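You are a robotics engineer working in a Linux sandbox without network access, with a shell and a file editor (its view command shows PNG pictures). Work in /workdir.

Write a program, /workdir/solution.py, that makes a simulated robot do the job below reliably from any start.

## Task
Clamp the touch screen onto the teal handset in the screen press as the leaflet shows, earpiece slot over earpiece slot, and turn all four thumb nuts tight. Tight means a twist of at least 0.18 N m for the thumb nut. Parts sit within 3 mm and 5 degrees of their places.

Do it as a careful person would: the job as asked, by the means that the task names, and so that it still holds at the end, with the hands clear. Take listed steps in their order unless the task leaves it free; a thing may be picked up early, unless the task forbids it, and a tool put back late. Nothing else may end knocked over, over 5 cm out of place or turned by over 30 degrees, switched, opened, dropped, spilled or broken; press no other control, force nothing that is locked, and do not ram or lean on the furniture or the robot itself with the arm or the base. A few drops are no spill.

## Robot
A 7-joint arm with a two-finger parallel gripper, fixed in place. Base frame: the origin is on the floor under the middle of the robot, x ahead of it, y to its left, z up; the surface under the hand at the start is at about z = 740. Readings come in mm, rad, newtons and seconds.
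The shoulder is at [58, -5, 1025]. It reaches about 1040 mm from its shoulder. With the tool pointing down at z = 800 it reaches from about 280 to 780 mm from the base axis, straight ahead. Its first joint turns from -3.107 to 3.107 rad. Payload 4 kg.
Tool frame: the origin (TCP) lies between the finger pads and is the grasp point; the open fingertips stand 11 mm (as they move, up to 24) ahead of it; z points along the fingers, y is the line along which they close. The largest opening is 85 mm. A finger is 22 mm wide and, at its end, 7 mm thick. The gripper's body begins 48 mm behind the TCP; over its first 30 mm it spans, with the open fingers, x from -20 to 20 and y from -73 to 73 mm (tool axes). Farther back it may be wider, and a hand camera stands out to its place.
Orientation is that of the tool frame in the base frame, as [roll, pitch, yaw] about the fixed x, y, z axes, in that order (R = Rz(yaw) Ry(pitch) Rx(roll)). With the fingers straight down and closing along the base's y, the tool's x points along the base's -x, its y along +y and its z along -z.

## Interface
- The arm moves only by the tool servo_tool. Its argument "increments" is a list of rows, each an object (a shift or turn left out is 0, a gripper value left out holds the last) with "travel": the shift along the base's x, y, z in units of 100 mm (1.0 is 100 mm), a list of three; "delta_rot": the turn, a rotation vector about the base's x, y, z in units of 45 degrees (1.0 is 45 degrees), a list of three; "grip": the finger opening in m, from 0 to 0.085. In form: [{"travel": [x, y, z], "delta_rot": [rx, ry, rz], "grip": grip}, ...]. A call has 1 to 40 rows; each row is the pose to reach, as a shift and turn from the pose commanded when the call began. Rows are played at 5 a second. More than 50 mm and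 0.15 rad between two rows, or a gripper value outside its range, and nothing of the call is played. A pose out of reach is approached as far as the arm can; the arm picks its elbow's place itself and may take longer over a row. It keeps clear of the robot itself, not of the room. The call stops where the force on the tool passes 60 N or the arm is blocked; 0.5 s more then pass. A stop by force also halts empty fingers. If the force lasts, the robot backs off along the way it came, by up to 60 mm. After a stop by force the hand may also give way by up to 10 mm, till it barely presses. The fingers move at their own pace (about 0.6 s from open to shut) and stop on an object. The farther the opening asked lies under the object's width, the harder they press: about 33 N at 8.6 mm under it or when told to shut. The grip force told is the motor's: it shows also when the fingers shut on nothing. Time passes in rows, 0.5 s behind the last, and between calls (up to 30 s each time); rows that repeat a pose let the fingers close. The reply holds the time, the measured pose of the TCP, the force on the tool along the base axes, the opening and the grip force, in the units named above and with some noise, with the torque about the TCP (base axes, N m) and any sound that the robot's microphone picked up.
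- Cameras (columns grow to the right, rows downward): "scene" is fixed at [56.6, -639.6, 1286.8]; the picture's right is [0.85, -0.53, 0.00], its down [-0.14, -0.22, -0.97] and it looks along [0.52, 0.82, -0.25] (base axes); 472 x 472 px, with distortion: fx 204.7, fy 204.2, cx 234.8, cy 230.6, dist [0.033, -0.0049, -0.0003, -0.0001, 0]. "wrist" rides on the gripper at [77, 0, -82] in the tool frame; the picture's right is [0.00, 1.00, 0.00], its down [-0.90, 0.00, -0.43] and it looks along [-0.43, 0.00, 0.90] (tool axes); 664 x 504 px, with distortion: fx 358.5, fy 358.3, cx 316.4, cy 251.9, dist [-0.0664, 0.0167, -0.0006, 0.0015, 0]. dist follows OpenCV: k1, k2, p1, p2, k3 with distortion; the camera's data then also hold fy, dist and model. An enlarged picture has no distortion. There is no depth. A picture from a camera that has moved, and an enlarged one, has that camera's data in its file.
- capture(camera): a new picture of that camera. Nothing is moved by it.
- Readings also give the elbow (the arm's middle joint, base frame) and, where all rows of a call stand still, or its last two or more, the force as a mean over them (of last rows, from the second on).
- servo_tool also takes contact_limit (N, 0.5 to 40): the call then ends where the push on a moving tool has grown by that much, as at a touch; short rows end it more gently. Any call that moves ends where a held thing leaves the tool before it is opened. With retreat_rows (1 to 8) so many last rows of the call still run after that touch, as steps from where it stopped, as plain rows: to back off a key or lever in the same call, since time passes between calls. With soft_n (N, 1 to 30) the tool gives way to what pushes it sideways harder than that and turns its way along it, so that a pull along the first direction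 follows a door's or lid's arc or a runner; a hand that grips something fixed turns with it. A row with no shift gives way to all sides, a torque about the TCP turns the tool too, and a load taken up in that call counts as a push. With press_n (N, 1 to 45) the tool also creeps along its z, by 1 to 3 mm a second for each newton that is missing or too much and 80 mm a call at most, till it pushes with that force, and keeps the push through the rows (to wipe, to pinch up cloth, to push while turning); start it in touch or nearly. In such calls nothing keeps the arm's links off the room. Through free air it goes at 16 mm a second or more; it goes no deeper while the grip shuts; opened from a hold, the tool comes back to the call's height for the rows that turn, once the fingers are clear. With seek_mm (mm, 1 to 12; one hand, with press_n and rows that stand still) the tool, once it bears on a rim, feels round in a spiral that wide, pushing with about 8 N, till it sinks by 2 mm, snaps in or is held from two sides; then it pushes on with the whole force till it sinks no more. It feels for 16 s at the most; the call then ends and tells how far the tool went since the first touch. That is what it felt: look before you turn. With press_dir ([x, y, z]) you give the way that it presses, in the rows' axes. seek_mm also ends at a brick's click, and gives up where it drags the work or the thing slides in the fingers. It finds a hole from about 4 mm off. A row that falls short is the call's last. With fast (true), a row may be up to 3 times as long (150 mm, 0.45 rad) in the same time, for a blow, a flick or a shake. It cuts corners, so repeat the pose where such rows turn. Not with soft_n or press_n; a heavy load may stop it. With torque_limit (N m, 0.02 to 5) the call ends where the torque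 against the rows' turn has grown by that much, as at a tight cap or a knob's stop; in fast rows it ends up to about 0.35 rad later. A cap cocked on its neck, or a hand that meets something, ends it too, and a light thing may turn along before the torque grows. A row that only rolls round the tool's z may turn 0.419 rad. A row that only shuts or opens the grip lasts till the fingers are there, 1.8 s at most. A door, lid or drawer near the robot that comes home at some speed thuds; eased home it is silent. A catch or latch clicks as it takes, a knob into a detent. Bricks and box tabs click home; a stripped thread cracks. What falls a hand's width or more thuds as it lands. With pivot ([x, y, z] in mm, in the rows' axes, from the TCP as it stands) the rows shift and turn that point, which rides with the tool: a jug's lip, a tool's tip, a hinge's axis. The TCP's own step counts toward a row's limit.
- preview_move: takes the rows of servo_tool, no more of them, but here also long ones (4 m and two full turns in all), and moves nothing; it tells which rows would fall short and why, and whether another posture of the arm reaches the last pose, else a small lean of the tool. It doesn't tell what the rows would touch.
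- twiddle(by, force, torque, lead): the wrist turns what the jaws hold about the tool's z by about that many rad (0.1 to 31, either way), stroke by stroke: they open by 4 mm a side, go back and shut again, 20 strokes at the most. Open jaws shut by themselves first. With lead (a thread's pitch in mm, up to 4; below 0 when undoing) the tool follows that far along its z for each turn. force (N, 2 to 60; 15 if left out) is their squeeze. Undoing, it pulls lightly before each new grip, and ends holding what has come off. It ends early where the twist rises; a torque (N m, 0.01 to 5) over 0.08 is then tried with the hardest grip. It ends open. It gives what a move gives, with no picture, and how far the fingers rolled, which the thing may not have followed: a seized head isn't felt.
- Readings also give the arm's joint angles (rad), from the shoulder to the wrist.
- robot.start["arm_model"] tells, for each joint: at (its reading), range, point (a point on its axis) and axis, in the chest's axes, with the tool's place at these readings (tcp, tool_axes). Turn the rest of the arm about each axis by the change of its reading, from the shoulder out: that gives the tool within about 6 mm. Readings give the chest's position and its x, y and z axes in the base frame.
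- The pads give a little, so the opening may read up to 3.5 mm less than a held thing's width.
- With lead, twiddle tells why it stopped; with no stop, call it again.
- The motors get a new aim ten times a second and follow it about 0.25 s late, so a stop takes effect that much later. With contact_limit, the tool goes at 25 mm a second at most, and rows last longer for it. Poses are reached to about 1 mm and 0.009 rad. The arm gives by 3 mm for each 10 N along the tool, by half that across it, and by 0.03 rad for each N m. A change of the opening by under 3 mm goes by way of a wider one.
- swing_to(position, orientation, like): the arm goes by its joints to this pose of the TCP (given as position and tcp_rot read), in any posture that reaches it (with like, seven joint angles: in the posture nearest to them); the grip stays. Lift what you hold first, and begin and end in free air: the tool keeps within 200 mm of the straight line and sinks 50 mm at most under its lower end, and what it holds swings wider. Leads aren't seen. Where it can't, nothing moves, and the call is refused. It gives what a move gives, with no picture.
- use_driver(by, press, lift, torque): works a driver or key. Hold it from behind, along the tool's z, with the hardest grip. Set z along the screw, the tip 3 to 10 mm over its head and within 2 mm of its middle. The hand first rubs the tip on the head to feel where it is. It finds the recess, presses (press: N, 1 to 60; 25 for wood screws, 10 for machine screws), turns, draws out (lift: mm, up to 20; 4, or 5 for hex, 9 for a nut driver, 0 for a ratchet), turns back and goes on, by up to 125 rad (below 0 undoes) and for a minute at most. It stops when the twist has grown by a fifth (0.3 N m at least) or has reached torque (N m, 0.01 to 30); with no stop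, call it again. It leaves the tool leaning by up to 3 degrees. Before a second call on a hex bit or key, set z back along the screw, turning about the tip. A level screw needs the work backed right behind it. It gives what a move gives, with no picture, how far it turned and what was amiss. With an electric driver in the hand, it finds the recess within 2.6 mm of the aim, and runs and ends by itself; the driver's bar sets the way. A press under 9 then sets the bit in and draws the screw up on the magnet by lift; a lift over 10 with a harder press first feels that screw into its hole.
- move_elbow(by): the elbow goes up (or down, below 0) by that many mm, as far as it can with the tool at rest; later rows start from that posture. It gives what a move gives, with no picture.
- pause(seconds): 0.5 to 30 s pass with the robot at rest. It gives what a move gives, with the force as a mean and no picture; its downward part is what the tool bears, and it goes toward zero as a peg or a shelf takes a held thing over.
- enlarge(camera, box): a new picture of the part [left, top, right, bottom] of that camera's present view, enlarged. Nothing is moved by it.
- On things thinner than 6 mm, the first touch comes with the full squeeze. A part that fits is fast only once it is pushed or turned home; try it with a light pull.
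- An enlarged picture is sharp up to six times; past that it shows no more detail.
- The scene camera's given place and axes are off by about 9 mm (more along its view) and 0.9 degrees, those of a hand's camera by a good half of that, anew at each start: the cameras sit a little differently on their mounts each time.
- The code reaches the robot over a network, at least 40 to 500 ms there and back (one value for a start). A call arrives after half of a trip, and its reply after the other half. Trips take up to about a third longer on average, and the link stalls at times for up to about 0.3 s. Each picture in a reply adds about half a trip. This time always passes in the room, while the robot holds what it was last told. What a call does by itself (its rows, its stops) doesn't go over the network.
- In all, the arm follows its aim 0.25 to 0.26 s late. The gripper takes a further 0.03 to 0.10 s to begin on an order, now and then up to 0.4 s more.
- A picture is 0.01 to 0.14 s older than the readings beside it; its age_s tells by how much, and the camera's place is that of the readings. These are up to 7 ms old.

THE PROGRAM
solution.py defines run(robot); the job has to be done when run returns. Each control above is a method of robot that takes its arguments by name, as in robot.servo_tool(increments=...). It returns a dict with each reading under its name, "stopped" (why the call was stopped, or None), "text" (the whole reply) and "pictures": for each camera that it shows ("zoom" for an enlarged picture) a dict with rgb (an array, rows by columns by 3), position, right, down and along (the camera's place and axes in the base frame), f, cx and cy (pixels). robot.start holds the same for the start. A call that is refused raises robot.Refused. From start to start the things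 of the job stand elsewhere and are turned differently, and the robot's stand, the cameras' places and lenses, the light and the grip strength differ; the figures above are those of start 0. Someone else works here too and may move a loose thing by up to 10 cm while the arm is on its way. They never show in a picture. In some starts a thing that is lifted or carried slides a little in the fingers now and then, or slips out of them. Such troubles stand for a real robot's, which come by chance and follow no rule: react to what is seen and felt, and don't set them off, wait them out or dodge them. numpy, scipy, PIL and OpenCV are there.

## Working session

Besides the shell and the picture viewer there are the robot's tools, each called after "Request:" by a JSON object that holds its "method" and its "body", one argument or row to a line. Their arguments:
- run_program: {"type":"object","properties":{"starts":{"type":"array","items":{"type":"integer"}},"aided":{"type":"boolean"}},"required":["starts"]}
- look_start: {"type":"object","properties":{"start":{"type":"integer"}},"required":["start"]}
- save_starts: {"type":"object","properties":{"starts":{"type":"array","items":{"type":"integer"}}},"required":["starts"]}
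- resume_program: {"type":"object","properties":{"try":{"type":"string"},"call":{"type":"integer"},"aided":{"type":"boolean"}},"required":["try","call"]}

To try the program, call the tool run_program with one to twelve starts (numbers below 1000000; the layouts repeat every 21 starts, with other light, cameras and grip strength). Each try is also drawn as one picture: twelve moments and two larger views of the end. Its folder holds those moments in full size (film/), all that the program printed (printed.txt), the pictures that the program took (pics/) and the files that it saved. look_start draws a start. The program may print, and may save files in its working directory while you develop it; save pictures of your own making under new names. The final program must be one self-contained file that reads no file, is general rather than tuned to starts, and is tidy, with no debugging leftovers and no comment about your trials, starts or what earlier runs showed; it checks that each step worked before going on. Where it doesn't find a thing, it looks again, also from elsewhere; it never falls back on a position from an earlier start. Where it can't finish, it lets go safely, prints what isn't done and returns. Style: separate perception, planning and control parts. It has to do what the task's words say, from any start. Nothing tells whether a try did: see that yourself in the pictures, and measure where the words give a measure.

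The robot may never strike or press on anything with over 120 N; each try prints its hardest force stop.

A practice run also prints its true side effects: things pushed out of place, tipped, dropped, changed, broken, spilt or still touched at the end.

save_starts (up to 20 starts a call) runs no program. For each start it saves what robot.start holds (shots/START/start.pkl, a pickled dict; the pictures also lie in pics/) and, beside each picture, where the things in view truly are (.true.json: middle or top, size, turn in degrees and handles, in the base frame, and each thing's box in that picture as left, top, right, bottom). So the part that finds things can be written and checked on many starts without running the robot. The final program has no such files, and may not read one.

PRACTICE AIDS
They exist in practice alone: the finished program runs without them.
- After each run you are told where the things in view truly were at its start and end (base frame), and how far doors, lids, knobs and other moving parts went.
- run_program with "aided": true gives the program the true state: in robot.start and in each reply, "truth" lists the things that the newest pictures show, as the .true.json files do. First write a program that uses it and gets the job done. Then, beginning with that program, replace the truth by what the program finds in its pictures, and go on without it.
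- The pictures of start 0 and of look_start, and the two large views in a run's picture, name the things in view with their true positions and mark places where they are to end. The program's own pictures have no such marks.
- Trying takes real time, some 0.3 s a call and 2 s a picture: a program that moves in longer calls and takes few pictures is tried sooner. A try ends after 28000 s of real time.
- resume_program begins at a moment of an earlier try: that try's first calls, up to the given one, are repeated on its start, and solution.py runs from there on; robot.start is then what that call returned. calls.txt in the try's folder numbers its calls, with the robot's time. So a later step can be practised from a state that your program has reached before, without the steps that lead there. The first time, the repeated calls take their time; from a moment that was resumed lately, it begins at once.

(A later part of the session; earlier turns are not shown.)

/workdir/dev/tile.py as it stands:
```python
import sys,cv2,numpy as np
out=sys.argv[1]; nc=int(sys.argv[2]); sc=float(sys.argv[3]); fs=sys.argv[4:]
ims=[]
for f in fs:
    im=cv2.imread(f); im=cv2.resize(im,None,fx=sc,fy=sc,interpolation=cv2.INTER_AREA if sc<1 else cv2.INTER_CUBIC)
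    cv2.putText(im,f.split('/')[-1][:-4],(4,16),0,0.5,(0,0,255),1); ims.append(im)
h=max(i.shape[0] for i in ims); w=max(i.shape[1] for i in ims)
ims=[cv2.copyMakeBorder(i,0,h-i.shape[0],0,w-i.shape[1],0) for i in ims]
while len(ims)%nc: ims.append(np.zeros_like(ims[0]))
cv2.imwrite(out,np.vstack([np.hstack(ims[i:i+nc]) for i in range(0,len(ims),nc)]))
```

Request:
{"method": "run_program", "body": {
  "starts": [10,11,12,13,14,15,16,17,18,19],
  "aided": true
}}

```text
start 10: the program ran to its end; ended at 114 s after 96 calls; force stops 0; side effects: none; picture: runs/010_start10/film.png
truly, at the start (base frame, mm): press base middle [491.0, 479.0, 779.0], turned 47.0 degrees; alignment mould middle [787.0, 305.0, 759.0], turned 41.0 degrees; glued teal handset middle [246.0, 596.0, 756.0], turned -41.0 degrees; touch screen middle [192.0, 533.0, 754.0], turned -41.0 degrees; silicone pad middle [354.0, 722.0, 756.0], turned -41.0 degrees; pressure plate middle [300.0, 659.0, 758.0], turned -41.0 degrees; clamp bar middle [590.0, 175.0, 751.0], turned 117.0 degrees; clamp bar middle [371.0, 339.0, 746.0], turned -159.0 degrees; nylon collar middle [504.0, 310.0, 744.0], turned 1.0 degrees; thumb nut middle [841.0, 166.0, 746.0], turned -66.0 degrees; thumb nut middle [616.0, 347.0, 750.0], turned 25.0 degrees; thumb nut middle [646.0, 434.0, 746.0], turned -61.0 degrees; thumb nut middle [680.0, 53.0, 751.0], turned 136.0 degrees; layer parts board middle [269.0, 623.0, 746.0], turned -41.0 degrees
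truly, at the end (base frame, mm): press base middle [491.0, 479.0, 779.0], turned 47.0 degrees; alignment mould middle [787.0, 305.0, 759.0], turned 41.0 degrees; glued teal handset middle [246.0, 596.0, 756.0], turned -41.0 degrees; touch screen middle [192.0, 533.0, 754.0], turned -41.0 degrees; silicone pad middle [354.0, 722.0, 756.0], turned -41.0 degrees; pressure plate middle [300.0, 659.0, 758.0], turned -41.0 degrees; clamp bar middle [590.0, 175.0, 751.0], turned 117.0 degrees; clamp bar middle [371.0, 339.0, 746.0], turned -159.0 degrees; thumb nut middle [841.0, 166.0, 746.0], turned -66.0 degrees; thumb nut middle [616.0, 347.0, 750.0], turned 25.0 degrees; thumb nut middle [646.0, 434.0, 746.0], turned -61.0 degrees; thumb nut middle [680.0, 53.0, 751.0], turned 136.0 degrees; layer parts board middle [269.0, 623.0, 746.0], turned -41.0 degrees
done

start 11: the program ran to its end; ended at 121 s after 95 calls; force stops 0; side effects: none; picture: runs/010_start11/film.png
truly, at the start (base frame, mm): press base middle [554.0, 439.0, 779.0], turned 123.0 degrees; alignment mould middle [813.0, 241.0, 758.0], turned 147.0 degrees; glued teal handset middle [233.0, 537.0, 756.0], turned -45.0 degrees; touch screen middle [175.0, 479.0, 754.0], turned -45.0 degrees; silicone pad middle [351.0, 655.0, 756.0], turned -45.0 degrees; pressure plate middle [292.0, 596.0, 758.0], turned -45.0 degrees; clamp bar middle [546.0, -7.0, 746.0], turned -139.0 degrees; clamp bar middle [318.0, 334.0, 746.0], turned -166.0 degrees; nylon collar middle [740.0, 134.0, 749.0], turned 17.0 degrees; nylon collar middle [656.0, 122.0, 749.0], turned 176.0 degrees; nylon collar middle [754.0, 183.0, 749.0], turned 122.0 degrees; nylon collar middle [603.0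, 284.0, 749.0], turned -66.0 degrees; thumb nut middle [450.0, 275.0, 746.0], turned -143.0 degrees; thumb nut middle [653.0, -13.0, 746.0], turned 59.0 degrees; thumb nut middle [709.0, -33.0, 746.0], turned 129.0 degrees; thumb nut middle [640.0, 236.0, 751.0], turned -128.0 degrees
truly, at the end (base frame, mm): press base middle [554.0, 439.0, 779.0], turned 123.0 degrees; alignment mould middle [813.0, 241.0, 758.0], turned 147.0 degrees; glued teal handset middle [233.0, 537.0, 756.0], turned -45.0 degrees; touch screen middle [175.0, 479.0, 754.0], turned -45.0 degrees; silicone pad middle [351.0, 655.0, 756.0], turned -45.0 degrees; pressure plate middle [292.0, 596.0, 758.0], turned -45.0 degrees; clamp bar middle [546.0, -7.0, 746.0], turned -139.0 degrees; clamp bar middle [318.0, 334.0, 746.0], turned -166.0 degrees; nylon collar middle [656.0, 122.0, 749.0], turned 176.0 degrees; thumb nut middle [450.0, 275.0, 746.0], turned -143.0 degrees; thumb nut middle [653.0, -13.0, 746.0], turned 59.0 degrees; thumb nut middle [709.0, -33.0, 746.0], turned 129.0 degrees; thumb nut middle [640.0, 236.0, 751.0], turned -128.0 degrees; layer parts board middle [258.0, 562.0, 746.0], turned -45.0 degrees
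truly, parts that move: phone mailer front wall turns from 90 (shut) to 0 (open) degrees: 0 at the start, 0 to 0 on the way, 0 at the end
done

start 12: the program ran to its end; ended at 106 s after 97 calls; force stops 0; side effects: none; picture: runs/010_start12/film.png
truly, at the start (base frame, mm): press base middle [380.0, 501.0, 779.0], turned -51.0 degrees; alignment mould middle [610.0, 299.0, 759.0], turned -45.0 degrees; glued teal handset middle [113.0, 575.0, 756.0], turned -45.0 degrees; touch screen middle [55.0, 517.0, 754.0], turned -45.0 degrees; silicone pad middle [230.0, 693.0, 756.0], turned -45.0 degrees; pressure plate middle [172.0, 634.0, 758.0], turned -45.0 degrees; clamp bar middle [452.0, 308.0, 751.0], turned -81.0 degrees; clamp bar middle [566.0, 1.0, 749.0], turned -143.0 degrees; nylon collar middle [669.0, 389.0, 744.0], turned -101.0 degrees; nylon collar middle [268.0, 399.0, 744.0], turned -45.0 degrees; nylon collar middle [584.0, 117.0, 749.0], turned 43.0 degrees; nylon collar middle [595.0, 422.0, 744.0], turned -91.0 degrees; thumb nut middle [443.0, 96.0, 751.0], turned 75.0 degrees; thumb nut middle [401.0, 131.0, 751.0], turned -169.0 degrees; thumb nut middle [524.0, 397.0, 750.0], turned 90.0 degrees; thumb nut middle [665.0, 169.0, 749.0], turned -10.0 degrees
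truly, at the end (base frame, mm): press base middle [380.0, 501.0, 779.0], turned -51.0 degrees; alignment mould middle [610.0, 299.0, 759.0], turned -45.0 degrees; glued teal handset middle [113.0, 575.0, 756.0], turned -45.0 degrees; touch screen middle [55.0, 517.0, 754.0], turned -45.0 degrees; silicone pad middle [230.0, 693.0, 756.0], turned -45.0 degrees; pressure plate middle [172.0, 634.0, 758.0], turned -45.0 degrees; clamp bar middle [452.0, 308.0, 751.0], turned -81.0 degrees; clamp bar middle [566.0, 1.0, 749.0], turned -143.0 degrees; nylon collar middle [669.0, 389.0, 744.0], turned -101.0 degrees; nylon collar middle [268.0, 399.0, 744.0], turned -45.0 degrees; nylon collar middle [584.0, 117.0, 749.0], turned 43.0 degrees; nylon collar middle [595.0, 422.0, 744.0], turned -91.0 degrees; thumb nut middle [443.0, 96.0, 751.0], turned 75.0 degrees; thumb nut middle [401.0, 131.0, 751.0], turned -169.0 degrees; thumb nut middle [524.0, 397.0, 750.0], turned 90.0 degrees; thumb nut middle [665.0, 169.0, 749.0], turned -10.0 degrees
done

start 13: the program ran to its end; ended at 104 s after 98 calls; force stops 0; side effects: none; picture: runs/010_start13/film.png
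truly, at the start (base frame, mm): press base middle [423.0, 572.0, 779.0], turned -105.0 degrees; alignment mould middle [646.0, 405.0, 759.0], turned -45.0 degrees; glued teal handset middle [146.0, 682.0, 756.0], turned -38.0 degrees; touch screen middle [95.0, 617.0, 754.0], turned -38.0 degrees; silicone pad middle [247.0, 814.0, 756.0], turned -38.0 degrees; pressure plate middle [196.0, 748.0, 758.0], turned -38.0 degrees; clamp bar middle [548.0, 377.0, 751.0], turned -162.0 degrees; clamp bar middle [459.0, 265.0, 751.0], turned -20.0 degrees; nylon collar middle [384.0, 382.0, 744.0], turned 60.0 degrees; nylon collar middle [696.0, 218.0, 744.0], turned -100.0 degrees; nylon collar middle [342.0, 428.0, 744.0], turned -70.0 degrees; nylon collar middle [631.0, 568.0, 744.0], turned -2.0 degrees; thumb nut middle [560.0, 135.0, 749.0], turned -135.0 degrees; thumb nut middle [569.0, 268.0, 751.0], turned 110.0 degrees; thumb nut middle [723.0, 299.0, 749.0], turned 141.0 degrees; thumb nut middle [455.0, 153.0, 746.0], turned -137.0 degrees
truly, at the end (base frame, mm): press base middle [423.0, 572.0, 779.0], turned -105.0 degrees; alignment mould middle [646.0, 405.0, 759.0], turned -45.0 degrees; glued teal handset middle [146.0, 682.0, 756.0], turned -38.0 degrees; touch screen middle [95.0, 617.0, 754.0], turned -38.0 degrees; silicone pad middle [247.0, 814.0, 756.0], turned -38.0 degrees; pressure plate middle [196.0, 748.0, 758.0], turned -38.0 degrees; clamp bar middle [548.0, 377.0, 751.0], turned -162.0 degrees; clamp bar middle [459.0, 265.0, 751.0], turned -20.0 degrees; thumb nut middle [569.0, 268.0, 751.0], turned 110.0 degrees; thumb nut middle [455.0, 153.0, 746.0], turned -137.0 degrees; layer parts board middle [167.0, 710.0, 746.0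], turned -38.0 degrees
done

start 14: the program ran to its end; ended at 107 s after 97 calls; force stops 0; side effects: none; picture: runs/010_start14/film.png
truly, at the start (base frame, mm): press base middle [717.0, 212.0, 779.0], turned -85.0 degrees; alignment mould middle [728.0, -94.0, 759.0], turned -90.0 degrees; glued teal handset middle [544.0, 491.0, 756.0], turned -94.0 degrees; touch screen middle [461.0, 497.0, 754.0], turned -94.0 degrees; silicone pad middle [709.0, 478.0, 756.0], turned -94.0 degrees; pressure plate middle [627.0, 484.0, 758.0], turned -94.0 degrees; clamp bar middle [525.0, 37.0, 751.0], turned 125.0 degrees; clamp bar middle [502.0, 231.0, 746.0], turned -164.0 degrees; nylon collar middle [652.0, -262.0, 744.0], turned -151.0 degrees; nylon collar middle [493.0, 125.0, 744.0], turned -34.0 degrees; nylon collar middle [764.0, 15.0, 744.0], turned -83.0 degrees; nylon collar middle [553.0, -211.0, 744.0], turned 81.0 degrees; thumb nut middle [458.0, -103.0, 751.0], turned -66.0 degrees; thumb nut middle [382.0, 92.0, 746.0], turned -103.0 degrees; thumb nut middle [645.0, 71.0, 746.0], turned 73.0 degrees; thumb nut middle [784.0, 69.0, 746.0], turned -44.0 degrees
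truly, at the end (base frame, mm): press base middle [717.0, 212.0, 779.0], turned -85.0 degrees; alignment mould middle [728.0, -94.0, 759.0], turned -90.0 degrees; glued teal handset middle [544.0, 491.0, 756.0], turned -94.0 degrees; touch screen middle [461.0, 497.0, 754.0], turned -94.0 degrees; silicone pad middle [709.0, 478.0, 756.0], turned -94.0 degrees; pressure plate middle [627.0, 484.0, 758.0], turned -94.0 degrees; clamp bar middle [502.0, 231.0, 746.0], turned -164.0 degrees; thumb nut middle [645.0, 71.0, 746.0], turned 73.0 degrees; thumb nut middle [784.0, 69.0, 746.0], turned -44.0 degrees; layer parts board middle [579.0, 488.0, 746.0], turned -94.0 degrees
done

start 15: the program ran to its end; ended at 155 s after 97 calls; force stops 0; side effects: none; picture: runs/010_start15/film.png
truly, at the start (base frame, mm): press base middle [437.0, 438.0, 779.0], turned -75.0 degrees; alignment mould middle [619.0, 273.0, 759.0], turned 119.0 degrees; glued teal handset middle [163.0, 537.0, 756.0], turned -45.0 degrees; touch screen middle [104.0, 479.0, 754.0], turned -45.0 degrees; silicone pad middle [280.0, 655.0, 756.0], turned -45.0 degrees; pressure plate middle [221.0, 596.0, 758.0], turned -45.0 degrees; clamp bar middle [277.0, 297.0, 746.0], turned 32.0 degrees; clamp bar middle [364.0, 174.0, 750.0], turned -134.0 degrees; nylon collar middle [270.0, 376.0, 744.0], turned -33.0 degrees; nylon collar middle [410.0, 90.0, 748.0], turned -112.0 degrees; nylon collar middle [716.0, 197.0, 749.0], turned -143.0 degrees; thumb nut middle [607.0, 38.0, 750.0], turned -156.0 degrees; thumb nut middle [526.0, -31.0, 749.0], turned 28.0 degrees; thumb nut middle [520.0, 121.0, 751.0], turned -49.0 degrees; thumb nut middle [629.0, 407.0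, 746.0], turned -102.0 degrees; clamp parts board middle [560.0, 171.0, 742.0], turned -47.0 degrees
truly, at the end (base frame, mm): press base middle [437.0, 438.0, 779.0], turned -75.0 degrees; alignment mould middle [619.0, 273.0, 759.0], turned 119.0 degrees; glued teal handset middle [163.0, 537.0, 756.0], turned -45.0 degrees; touch screen middle [104.0, 479.0, 754.0], turned -45.0 degrees; silicone pad middle [280.0, 655.0, 756.0], turned -45.0 degrees; pressure plate middle [221.0, 596.0, 758.0], turned -45.0 degrees; clamp bar middle [277.0, 297.0, 746.0], turned 32.0 degrees; clamp bar middle [364.0, 174.0, 750.0], turned -134.0 degrees; nylon collar middle [260.0, 234.0, 744.0], turned -175.0 degrees; nylon collar middle [270.0, 376.0, 744.0], turned -33.0 degrees; thumb nut middle [520.0, 121.0, 751.0], turned -49.0 degrees; thumb nut middle [629.0, 407.0, 746.0], turned -102.0 degrees; layer parts board middle [187.0, 562.0, 746.0], turned -45.0 degrees
done

start 16: the program ran to its end; ended at 108 s after 97 calls; force stops 0; side effects: none; picture: runs/010_start16/film.png
truly, at the start (base frame, mm): press base middle [404.0, 475.0, 779.0], turned -71.0 degrees; alignment mould middle [646.0, 335.0, 759.0], turned -45.0 degrees; glued teal handset middle [144.0, 623.0, 756.0], turned -48.0 degrees; touch screen middle [82.0, 568.0, 754.0], turned -48.0 degrees; silicone pad middle [267.0, 735.0, 756.0], turned -48.0 degrees; pressure plate middle [205.0, 679.0, 758.0], turned -48.0 degrees; clamp bar middle [458.0, 246.0, 751.0], turned -65.0 degrees; clamp bar middle [249.0, 367.0, 746.0], turned 38.0 degrees; nylon collar middle [392.0, 291.0, 744.0], turned 9.0 degrees; nylon collar middle [626.0, 245.0, 749.0], turned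 152.0 degrees; nylon collar middle [665.0, 64.0, 744.0], turned 4.0 degrees; nylon collar middle [675.0, 422.0, 744.0], turned 56.0 degrees; thumb nut middle [335.0, 297.0, 746.0], turned 146.0 degrees; thumb nut middle [614.0, 483.0, 746.0], turned -65.0 degrees; thumb nut middle [515.0, 175.0, 751.0], turned -135.0 degrees; thumb nut middle [731.0, 250.0, 751.0], turned 3.0 degrees
truly, at the end (base frame, mm): press base middle [404.0, 475.0, 779.0], turned -71.0 degrees; alignment mould middle [646.0, 335.0, 759.0], turned -45.0 degrees; glued teal handset middle [144.0, 623.0, 756.0], turned -48.0 degrees; touch screen middle [82.0, 568.0, 754.0], turned -48.0 degrees; silicone pad middle [267.0, 735.0, 756.0], turned -48.0 degrees; pressure plate middle [205.0, 679.0, 758.0], turned -48.0 degrees; clamp bar middle [458.0, 246.0, 751.0], turned -65.0 degrees; clamp bar middle [249.0, 367.0, 746.0], turned 38.0 degrees; nylon collar middle [392.0, 291.0, 744.0], turned 9.0 degrees; nylon collar middle [626.0, 245.0, 749.0], turned 152.0 degrees; nylon collar middle [665.0, 64.0, 744.0], turned 4.0 degrees; nylon collar middle [675.0, 422.0, 744.0], turned 56.0 degrees; thumb nut middle [335.0, 297.0, 746.0], turned 146.0 degrees; thumb nut middle [614.0, 483.0, 746.0], turned -65.0 degrees; thumb nut middle [515.0, 175.0, 751.0], turned -135.0 degrees; thumb nut middle [731.0, 250.0, 751.0], turned 3.0 degrees
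done

start 17: the program ran to its end; ended at 109 s after 97 calls; force stops 0; side effects: none; picture: runs/010_start17/film.png
truly, at the start (base frame, mm): press base middle [336.0, 409.0, 779.0], turned 57.0 degrees; alignment mould middle [563.0, 377.0, 758.0], turned 50.0 degrees; glued teal handset middle [147.0, 540.0, 756.0], turned -42.0 degrees; touch screen middle [91.0, 479.0, 754.0], turned -42.0 degrees; silicone pad middle [259.0, 663.0, 756.0], turned -42.0 degrees; pressure plate middle [203.0, 602.0, 758.0], turned -42.0 degrees; clamp bar middle [708.0, 271.0, 750.0], turned -113.0 degrees; clamp bar middle [433.0, 258.0, 749.0], turned -69.0 degrees; nylon collar middle [611.0, 222.0, 749.0], turned 79.0 degrees; nylon collar middle [652.0, 241.0, 749.0], turned -29.0 degrees; thumb nut middle [325.0, 202.0, 746.0], turned 60.0 degrees; thumb nut middle [451.0, 122.0, 751.0], turned 136.0 degrees; thumb nut middle [364.0, 144.0, 749.0], turned -92.0 degrees; thumb nut middle [696.0, 78.0, 746.0], turned 34.0 degrees; layer parts board middle [171.0, 566.0, 746.0], turned -42.0 degrees
truly, at the end (base frame, mm): press base middle [336.0, 409.0, 779.0], turned 57.0 degrees; alignment mould middle [563.0, 377.0, 758.0], turned 50.0 degrees; glued teal handset middle [147.0, 540.0, 756.0], turned -42.0 degrees; touch screen middle [91.0, 479.0, 754.0], turned -42.0 degrees; silicone pad middle [259.0, 663.0, 756.0], turned -42.0 degrees; pressure plate middle [203.0, 602.0, 758.0], turned -42.0 degrees; clamp bar middle [708.0, 271.0, 750.0], turned -113.0 degrees; clamp bar middle [433.0, 258.0, 749.0], turned -69.0 degrees; thumb nut middle [325.0, 202.0, 746.0], turned 60.0 degrees; thumb nut middle [451.0, 122.0, 751.0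], turned 136.0 degrees; thumb nut middle [364.0, 144.0, 749.0], turned -92.0 degrees; thumb nut middle [696.0, 78.0, 746.0], turned 34.0 degrees; layer parts board middle [171.0, 566.0, 746.0], turned -42.0 degrees
done

start 18: the program ran to its end; ended at 121 s after 98 calls; force stops 0; side effects: none; picture: runs/010_start18/film.png
truly, at the start (base frame, mm): press base middle [459.0, 449.0, 779.0], turned -139.0 degrees; alignment mould middle [696.0, 200.0, 759.0], turned -100.0 degrees; glued teal handset middle [158.0, 535.0, 756.0], turned -41.0 degrees; touch screen middle [103.0, 472.0, 754.0], turned -41.0 degrees; silicone pad middle [267.0, 660.0, 756.0], turned -41.0 degrees; pressure plate middle [212.0, 598.0, 758.0], turned -41.0 degrees; clamp bar middle [593.0, 395.0, 748.0], turned -59.0 degrees; clamp bar middle [267.0, 272.0, 746.0], turned -174.0 degrees; nylon collar middle [433.0, 167.0, 749.0], turned -157.0 degrees; nylon collar middle [575.0, 101.0, 749.0], turned -124.0 degrees; nylon collar middle [423.0, 286.0, 744.0], turned -97.0 degrees; nylon collar middle [445.0, 123.0, 749.0], turned 125.0 degrees; thumb nut middle [446.0, 251.0, 749.0], turned 133.0 degrees; thumb nut middle [557.0, -15.0, 747.0], turned -101.0 degrees; thumb nut middle [375.0, 162.0, 751.0], turned -131.0 degrees; thumb nut middle [710.0, 34.0, 746.0], turned -175.0 degrees
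truly, at the end (base frame, mm): press base middle [459.0, 449.0, 779.0], turned -139.0 degrees; alignment mould middle [696.0, 200.0, 759.0], turned -100.0 degrees; glued teal handset middle [158.0, 535.0, 756.0], turned -41.0 degrees; touch screen middle [103.0, 472.0, 754.0], turned -41.0 degrees; silicone pad middle [267.0, 660.0, 756.0], turned -41.0 degrees; pressure plate middle [212.0, 598.0, 758.0], turned -41.0 degrees; clamp bar middle [593.0, 395.0, 748.0], turned -59.0 degrees; clamp bar middle [267.0, 272.0, 746.0], turned -174.0 degrees; thumb nut middle [446.0, 251.0, 749.0], turned 133.0 degrees; thumb nut middle [557.0, -15.0, 747.0], turned -101.0 degrees; thumb nut middle [375.0, 162.0, 751.0], turned -131.0 degrees; thumb nut middle [710.0, 34.0, 746.0], turned -175.0 degrees; layer parts board middle [181.0, 561.0, 746.0], turned -41.0 degrees
done

start 19: the program ran to its end; ended at 143 s after 98 calls; force stops 0; side effects: none; picture: runs/010_start19/film.png
truly, at the start (base frame, mm): press base middle [386.0, 545.0, 779.0], turned 128.0 degrees; alignment mould middle [575.0, 335.0, 759.0], turned -45.0 degrees; glued teal handset middle [87.0, 612.0, 756.0], turned -39.0 degrees; touch screen middle [34.0, 547.0, 754.0], turned -39.0 degrees; silicone pad middle [192.0, 740.0, 756.0], turned -39.0 degrees; pressure plate middle [139.0, 676.0, 758.0], turned -39.0 degrees; clamp bar middle [467.0, 319.0, 751.0], turned -135.0 degrees; clamp bar middle [329.0, 185.0, 751.0], turned 28.0 degrees; nylon collar middle [518.0, 446.0, 749.0], turned -26.0 degrees; nylon collar middle [657.0, 236.0, 749.0], turned 164.0 degrees; nylon collar middle [576.0, 465.0, 744.0], turned 17.0 degrees; nylon collar middle [449.0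, 234.0, 749.0], turned -39.0 degrees; thumb nut middle [258.0, 352.0, 746.0], turned -176.0 degrees; thumb nut middle [574.0, 28.0, 746.0], turned -177.0 degrees; thumb nut middle [557.0, 128.0, 747.0], turned 171.0 degrees; thumb nut middle [374.0, 317.0, 750.0], turned 29.0 degrees
truly, at the end (base frame, mm): press base middle [386.0, 545.0, 779.0], turned 128.0 degrees; alignment mould middle [575.0, 335.0, 759.0], turned -45.0 degrees; glued teal handset middle [87.0, 612.0, 756.0], turned -39.0 degrees; touch screen middle [34.0, 547.0, 754.0], turned -39.0 degrees; silicone pad middle [192.0, 740.0, 756.0], turned -39.0 degrees; pressure plate middle [139.0, 676.0, 758.0], turned -39.0 degrees; clamp bar middle [467.0, 319.0, 751.0], turned -135.0 degrees; clamp bar middle [329.0, 185.0, 751.0], turned 28.0 degrees; nylon collar middle [518.0, 446.0, 749.0], turned -26.0 degrees; nylon collar middle [657.0, 236.0, 749.0], turned 164.0 degrees; nylon collar middle [576.0, 465.0, 744.0], turned 17.0 degrees; nylon collar middle [449.0, 234.0, 749.0], turned -39.0 degrees; thumb nut middle [258.0, 352.0, 746.0], turned -176.0 degrees; thumb nut middle [574.0, 28.0, 746.0], turned -177.0 degrees; thumb nut middle [557.0, 128.0, 747.0], turned 171.0 degrees; thumb nut middle [374.0, 317.0, 750.0], turned 29.0 degrees
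done
```

View /workdir/view/a.png

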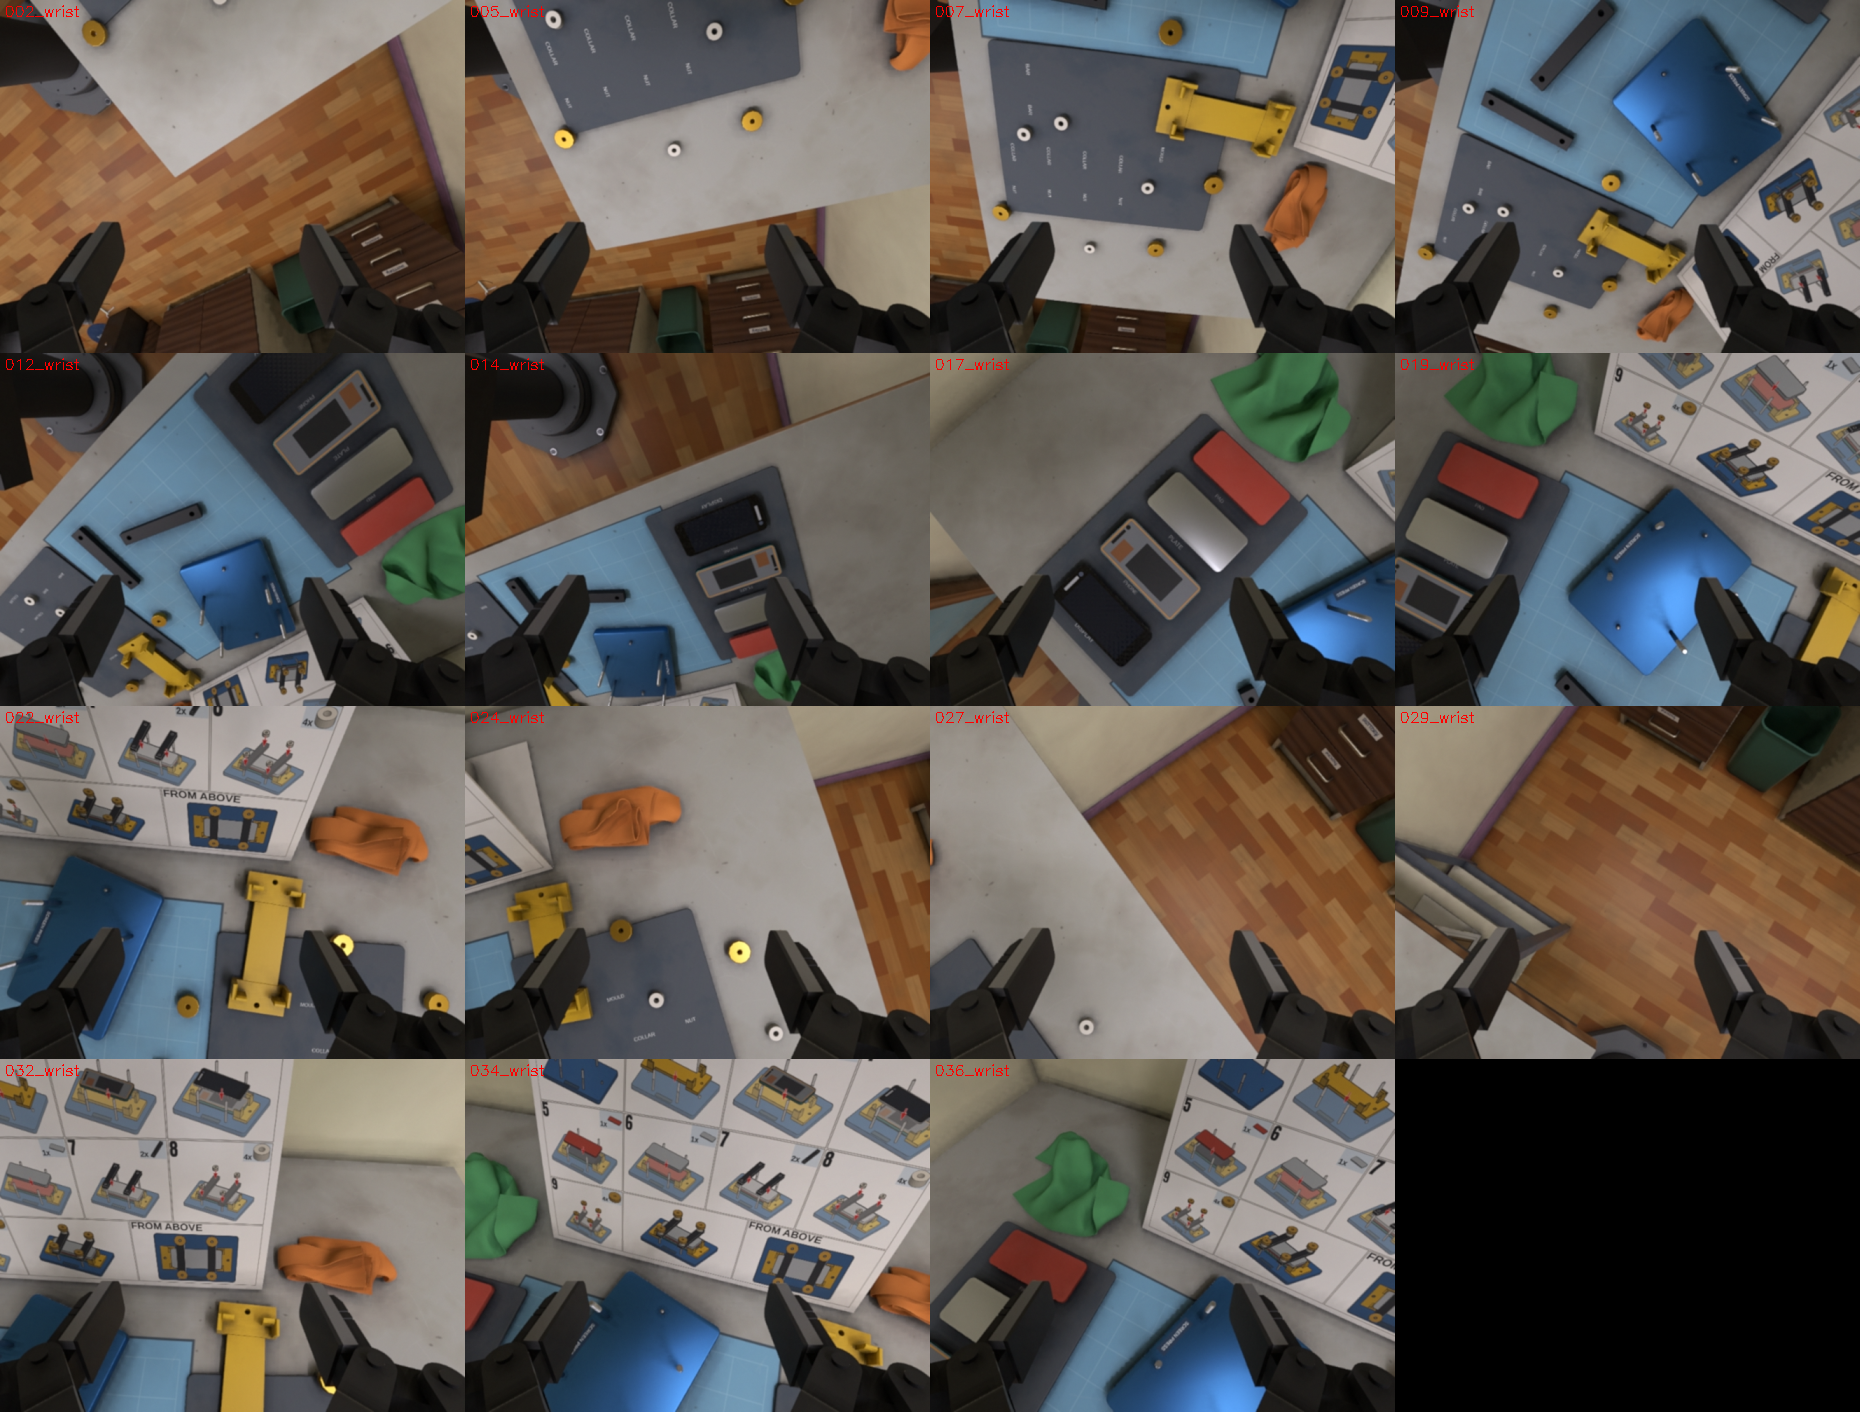

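```bash
cd /workdir && cat > dev/data.py <<'E'
import pickle,glob,cv2,numpy as np
def load(s):
    d=f'runs/009_start{s}' if s<10 else f'runs/010_start{s}'
    L=pickle.load(open(d+'/log.pkl','rb')); fs=sorted(f for f in glob.glob(d+'/pics/*.png') if '/000_' not in f)
    assert len(fs)==len(L['log']),(len(fs),len(L['log']))
    for l,f in zip(L['log'],fs): l['pic']['rgb']=cv2.imread(f)[:,:,::-1].copy(); l['file']=f
    return L
def things(L):
    T={}
    for l in L['log']:
        for t in l['truth']: T[(t['name'],tuple(t['centre']))]=t
    return list(T.values())
E
python3 - <<'E'
import sys; sys.path.insert(0,'dev')
from data import *
import collections
for s in range(20):
    L=load(s); c=collections.Counter(t['name'] for t in things(L))
    print(s,c['nylon collar'],c['thumb nut'],c['clamp bar'],len(L['log']), [k for k in c if k not in('nylon collar','thumb nut','clamp bar','press base','alignment mould','glued teal handset','touch screen','silicone pad','pressure plate')])
print(things(L))
L=load(1)
import os
os.system('python3 dev/tile.py view/a.png 6 0.48 '+' '.join(l['file'] for l in L['log'][15:]))
E
```

```text
0 4 4 2 47 ['clamp parts board', 'orange cloth', 'layer parts board', 'green cloth', 'leaflet']
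1 4 4 2 47 ['clamp parts board', 'layer parts board', 'green cloth', 'leaflet', 'orange cloth']
2 4 4 2 47 ['clamp parts board', 'orange cloth', 'layer parts board', 'green cloth', 'leaflet']
3 4 4 2 47 ['clamp parts board', 'orange cloth', 'layer parts board', 'green cloth', 'leaflet']
4 4 4 2 47 []
5 4 4 2 47 ['clamp parts board', 'orange cloth', 'layer parts board', 'green cloth', 'leaflet']
6 4 4 2 47 ['clamp parts board', 'orange cloth', 'layer parts board', 'green cloth', 'leaflet']
7 4 4 2 47 ['clamp parts board', 'orange cloth', 'layer parts board', 'green cloth', 'leaflet']
8 4 4 2 47 ['clamp parts board', 'layer parts board', 'green cloth', 'leaflet', 'orange cloth']
9 4 4 2 47 ['clamp parts board', 'layer parts board', 'green cloth', 'leaflet', 'orange cloth']
10 4 4 2 47 ['clamp parts board', 'layer parts board', 'green cloth', 'leaflet', 'orange cloth']
11 4 4 2 47 ['clamp parts board', 'layer parts board', 'green cloth', 'leaflet', 'orange cloth', 'phone mailer front wall']
12 4 4 2 47 ['clamp parts board', 'layer parts board', 'leaflet', 'orange cloth']
13 4 4 2 47 ['clamp parts board', 'layer parts board', 'green cloth', 'leaflet', 'orange cloth']
14 4 4 2 47 ['layer parts board', 'green cloth', 'leaflet', 'clamp parts board', 'orange cloth']
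15 4 4 2 47 ['clamp parts board', 'layer parts board', 'green cloth', 'leaflet', 'orange cloth']
16 4 4 2 47 []
17 4 4 2 47 ['clamp parts board', 'layer parts board', 'leaflet', 'green cloth', 'orange cloth']
18 4 4 2 47 ['clamp parts board', 'layer parts board', 'green cloth', 'leaflet', 'orange cloth']
19 4 4 2 47 []
[{'name': 'press base', 'centre': [386.0, 545.0, 779.0], 'size': [200.0, 140.0, 78.0], 'yaw': 128.0, 'tilt': 0, 'foot_top_z': [740.0, 818.0]}, {'name': 'alignment mould', 'centre': [575.0, 335.0, 759.0], 'size': [174.0, 70.0, 28.0], 'yaw': -45.0, 'tilt': 0, 'foot_top_z': [745.0, 773.0]}, {'name': 'glued teal handset', 'centre': [87.0, 612.0, 756.0], 'size': [126.0, 58.0, 7.0], 'yaw': -39.0, 'tilt': 0, 'foot_top_z': [753.0, 760.0]}, {'name': 'touch screen', 'centre': [34.0, 547.0, 754.0], 'size': [126.0, 58.0, 3.0], 'yaw': -39.0, 'tilt': 0, 'foot_top_z': [753.0, 756.0]}, {'name': 'silicone pad', 'centre': [192.0, 740.0, 756.0], 'size': [126.0, 58.0, 6.0], 'yaw': -39.0, 'tilt': 0, 'foot_top_z': [753.0, 759.0]}, {'name': 'pressure plate', 'centre': [139.0, 676.0, 758.0], 'size': [126.0, 58.0, 10.0], 'yaw': -39.0, 'tilt': 0, 'foot_top_z': [753.0, 763.0]}, {'name': 'clamp bar', 'centre': [467.0, 319.0, 751.0], 'size': [20.0, 128.0, 12.0], 'yaw': -135.0, 'tilt': 0, 'foot_top_z': [745.0, 757.0]}, {'name': 'clamp bar', 'centre': [329.0, 185.0, 751.0], 'size': [20.0, 128.0, 12.0], 'yaw': 28.0, 'tilt': 10, 'foot_top_z': [740.0, 761.0]}, {'name': 'nylon collar', 'centre': [518.0, 446.0, 749.0], 'size': [18.0, 18.0, 9.0], 'yaw': -26.0, 'tilt': 0, 'foot_top_z': [745.0, 754.0]}, {'name': 'nylon collar', 'centre': [657.0, 236.0, 749.0], 'size': [18.0, 18.0, 9.0], 'yaw': 164.0, 'tilt': 36, 'foot_top_z': [738.0, 759.0]}, {'name': 'nylon collar', 'centre': [576.0, 465.0, 744.0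], 'size': [18.0, 18.0, 9.0], 'yaw': 17.0, 'tilt': 0, 'foot_top_z': [740.0, 749.0]}, {'name': 'nylon collar', 'centre': [449.0, 234.0, 749.0], 'size': [18.0, 18.0, 9.0], 'yaw': -39.0, 'tilt': 0, 'foot_top_z': [745.0, 754.0]}, {'name': 'thumb nut', 'centre': [258.0, 352.0, 746.0], 'size': [28.0, 28.0, 13.0], 'yaw': -176.0, 'tilt': 0, 'foot_top_z': [740.0, 753.0]}, {'name': 'thumb nut', 'centre': [574.0, 28.0, 746.0], 'size': [28.0, 28.0, 13.0], 'yaw': -177.0, 'tilt': 0, 'foot_top_z': [740.0, 753.0]}, {'name': 'thumb nut', 'centre': [557.0, 128.0, 747.0], 'size': [28.0, 28.0, 13.0], 'yaw': 171.0, 'tilt': 4, 'foot_top_z': [739.0, 755.0]}, {'name': 'thumb nut', 'centre': [374.0, 317.0, 750.0], 'size': [28.0, 28.0, 13.0], 'yaw': 29.0, 'tilt': 35, 'foot_top_z': [734.0, 765.0]}]
```

View /workdir/view/a.png

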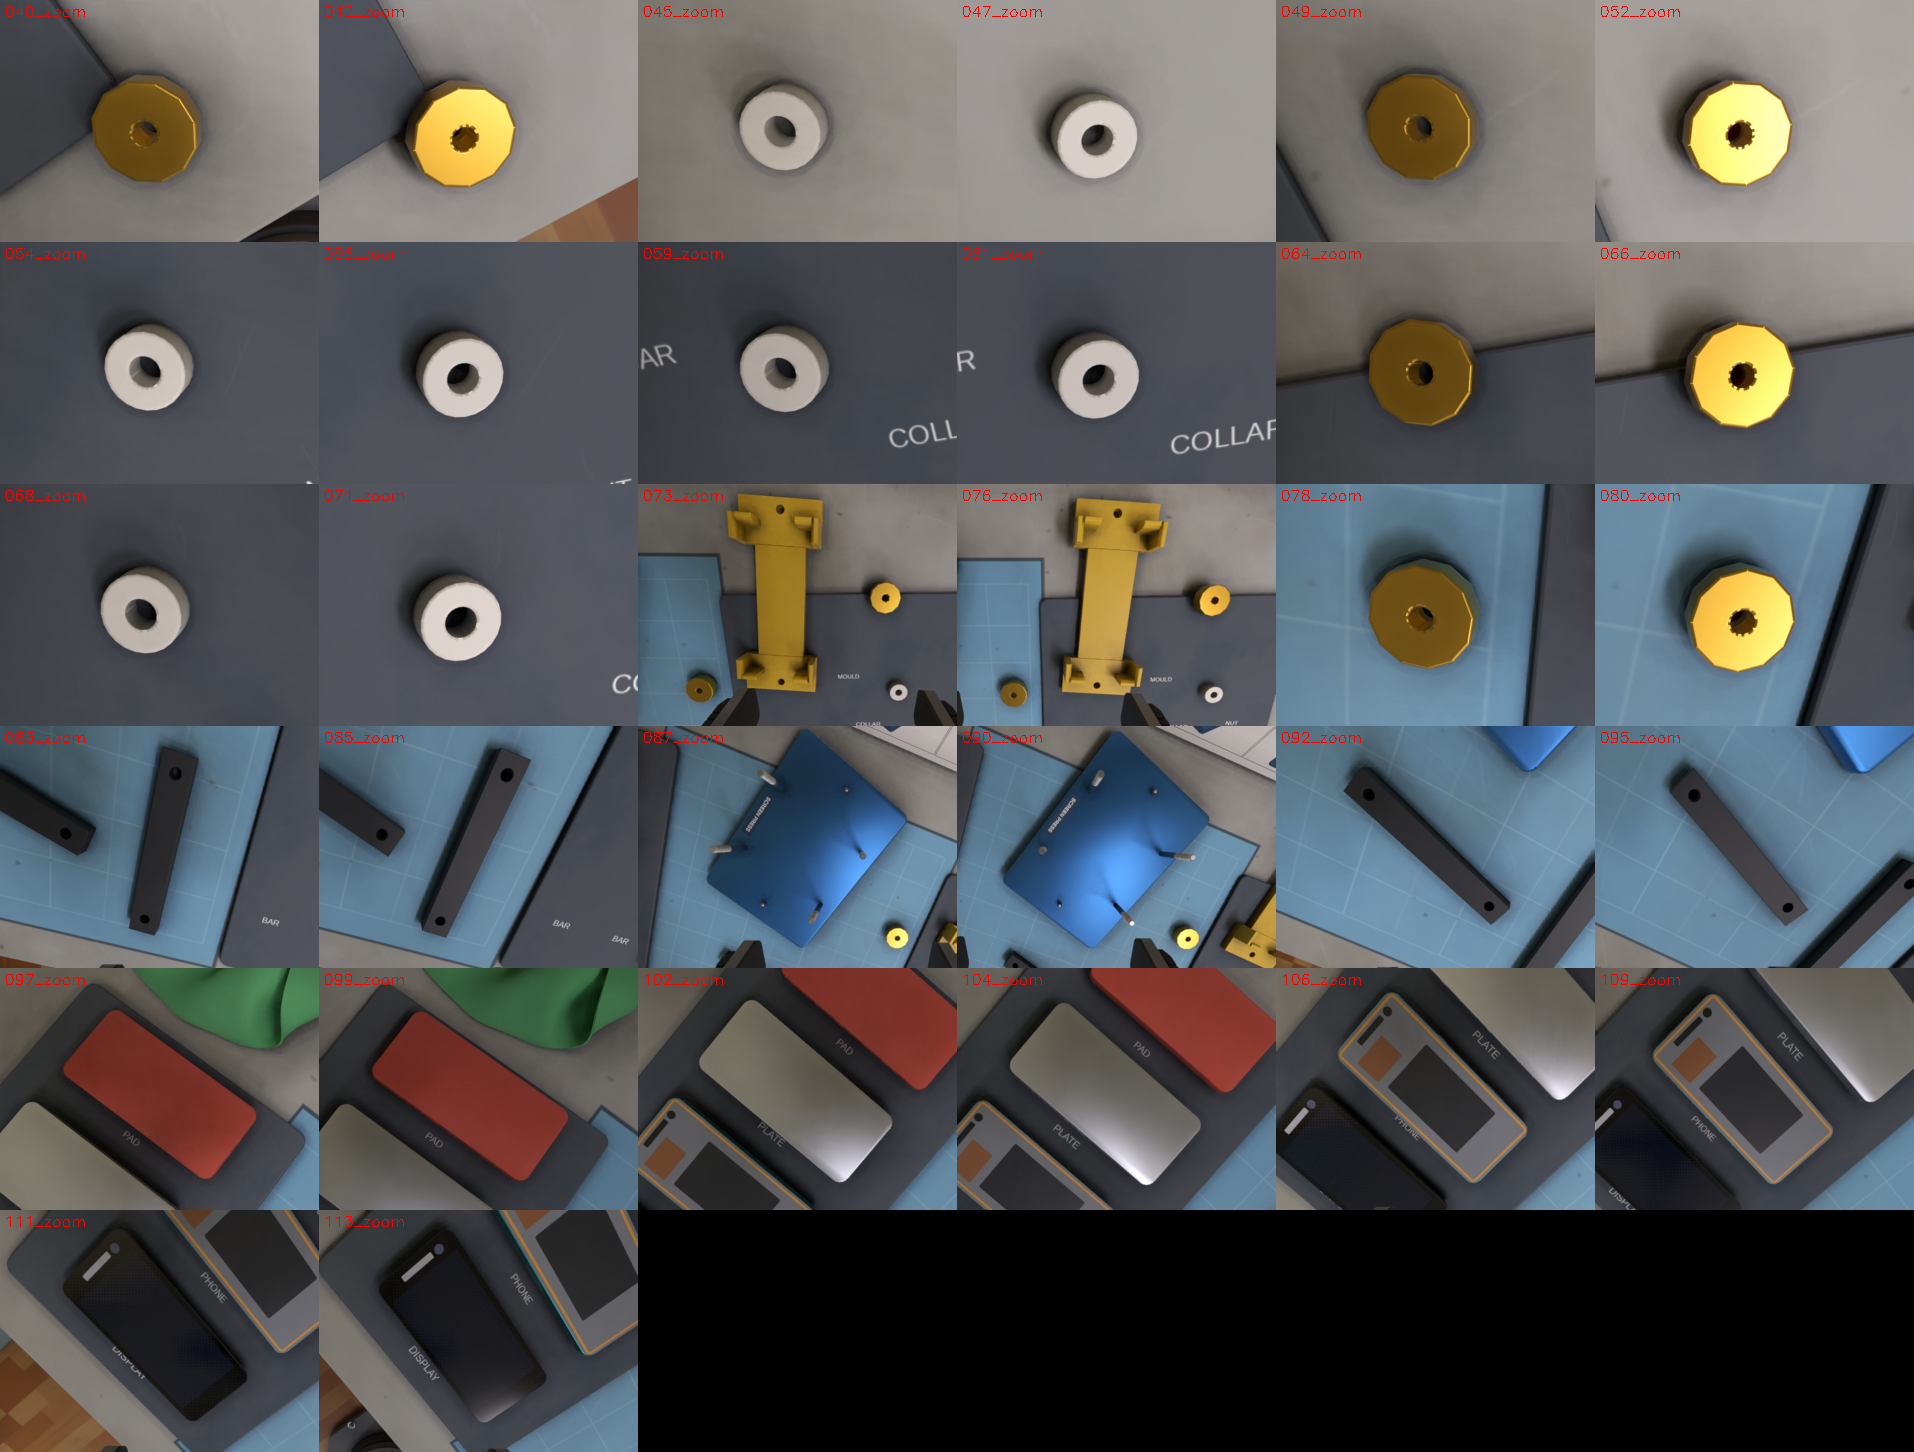

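```bash
cd /workdir && python3 - <<'E'
import sys; sys.path.insert(0,'dev')
from data import *
import os
fs=[]
for s in range(20):
    L=load(s)
    fs+=[l['file'] for l in L['log'][15:] if l['thing']['tilt']>=15]
print(len(fs))
os.system('python3 dev/tile.py view/a.png 8 0.36 '+' '.join(fs))
L=load(13)
os.system('python3 dev/tile.py view/b.png 6 0.48 '+' '.join(l['file'] for l in L['log'][15:]))
E
```

```text
42
```

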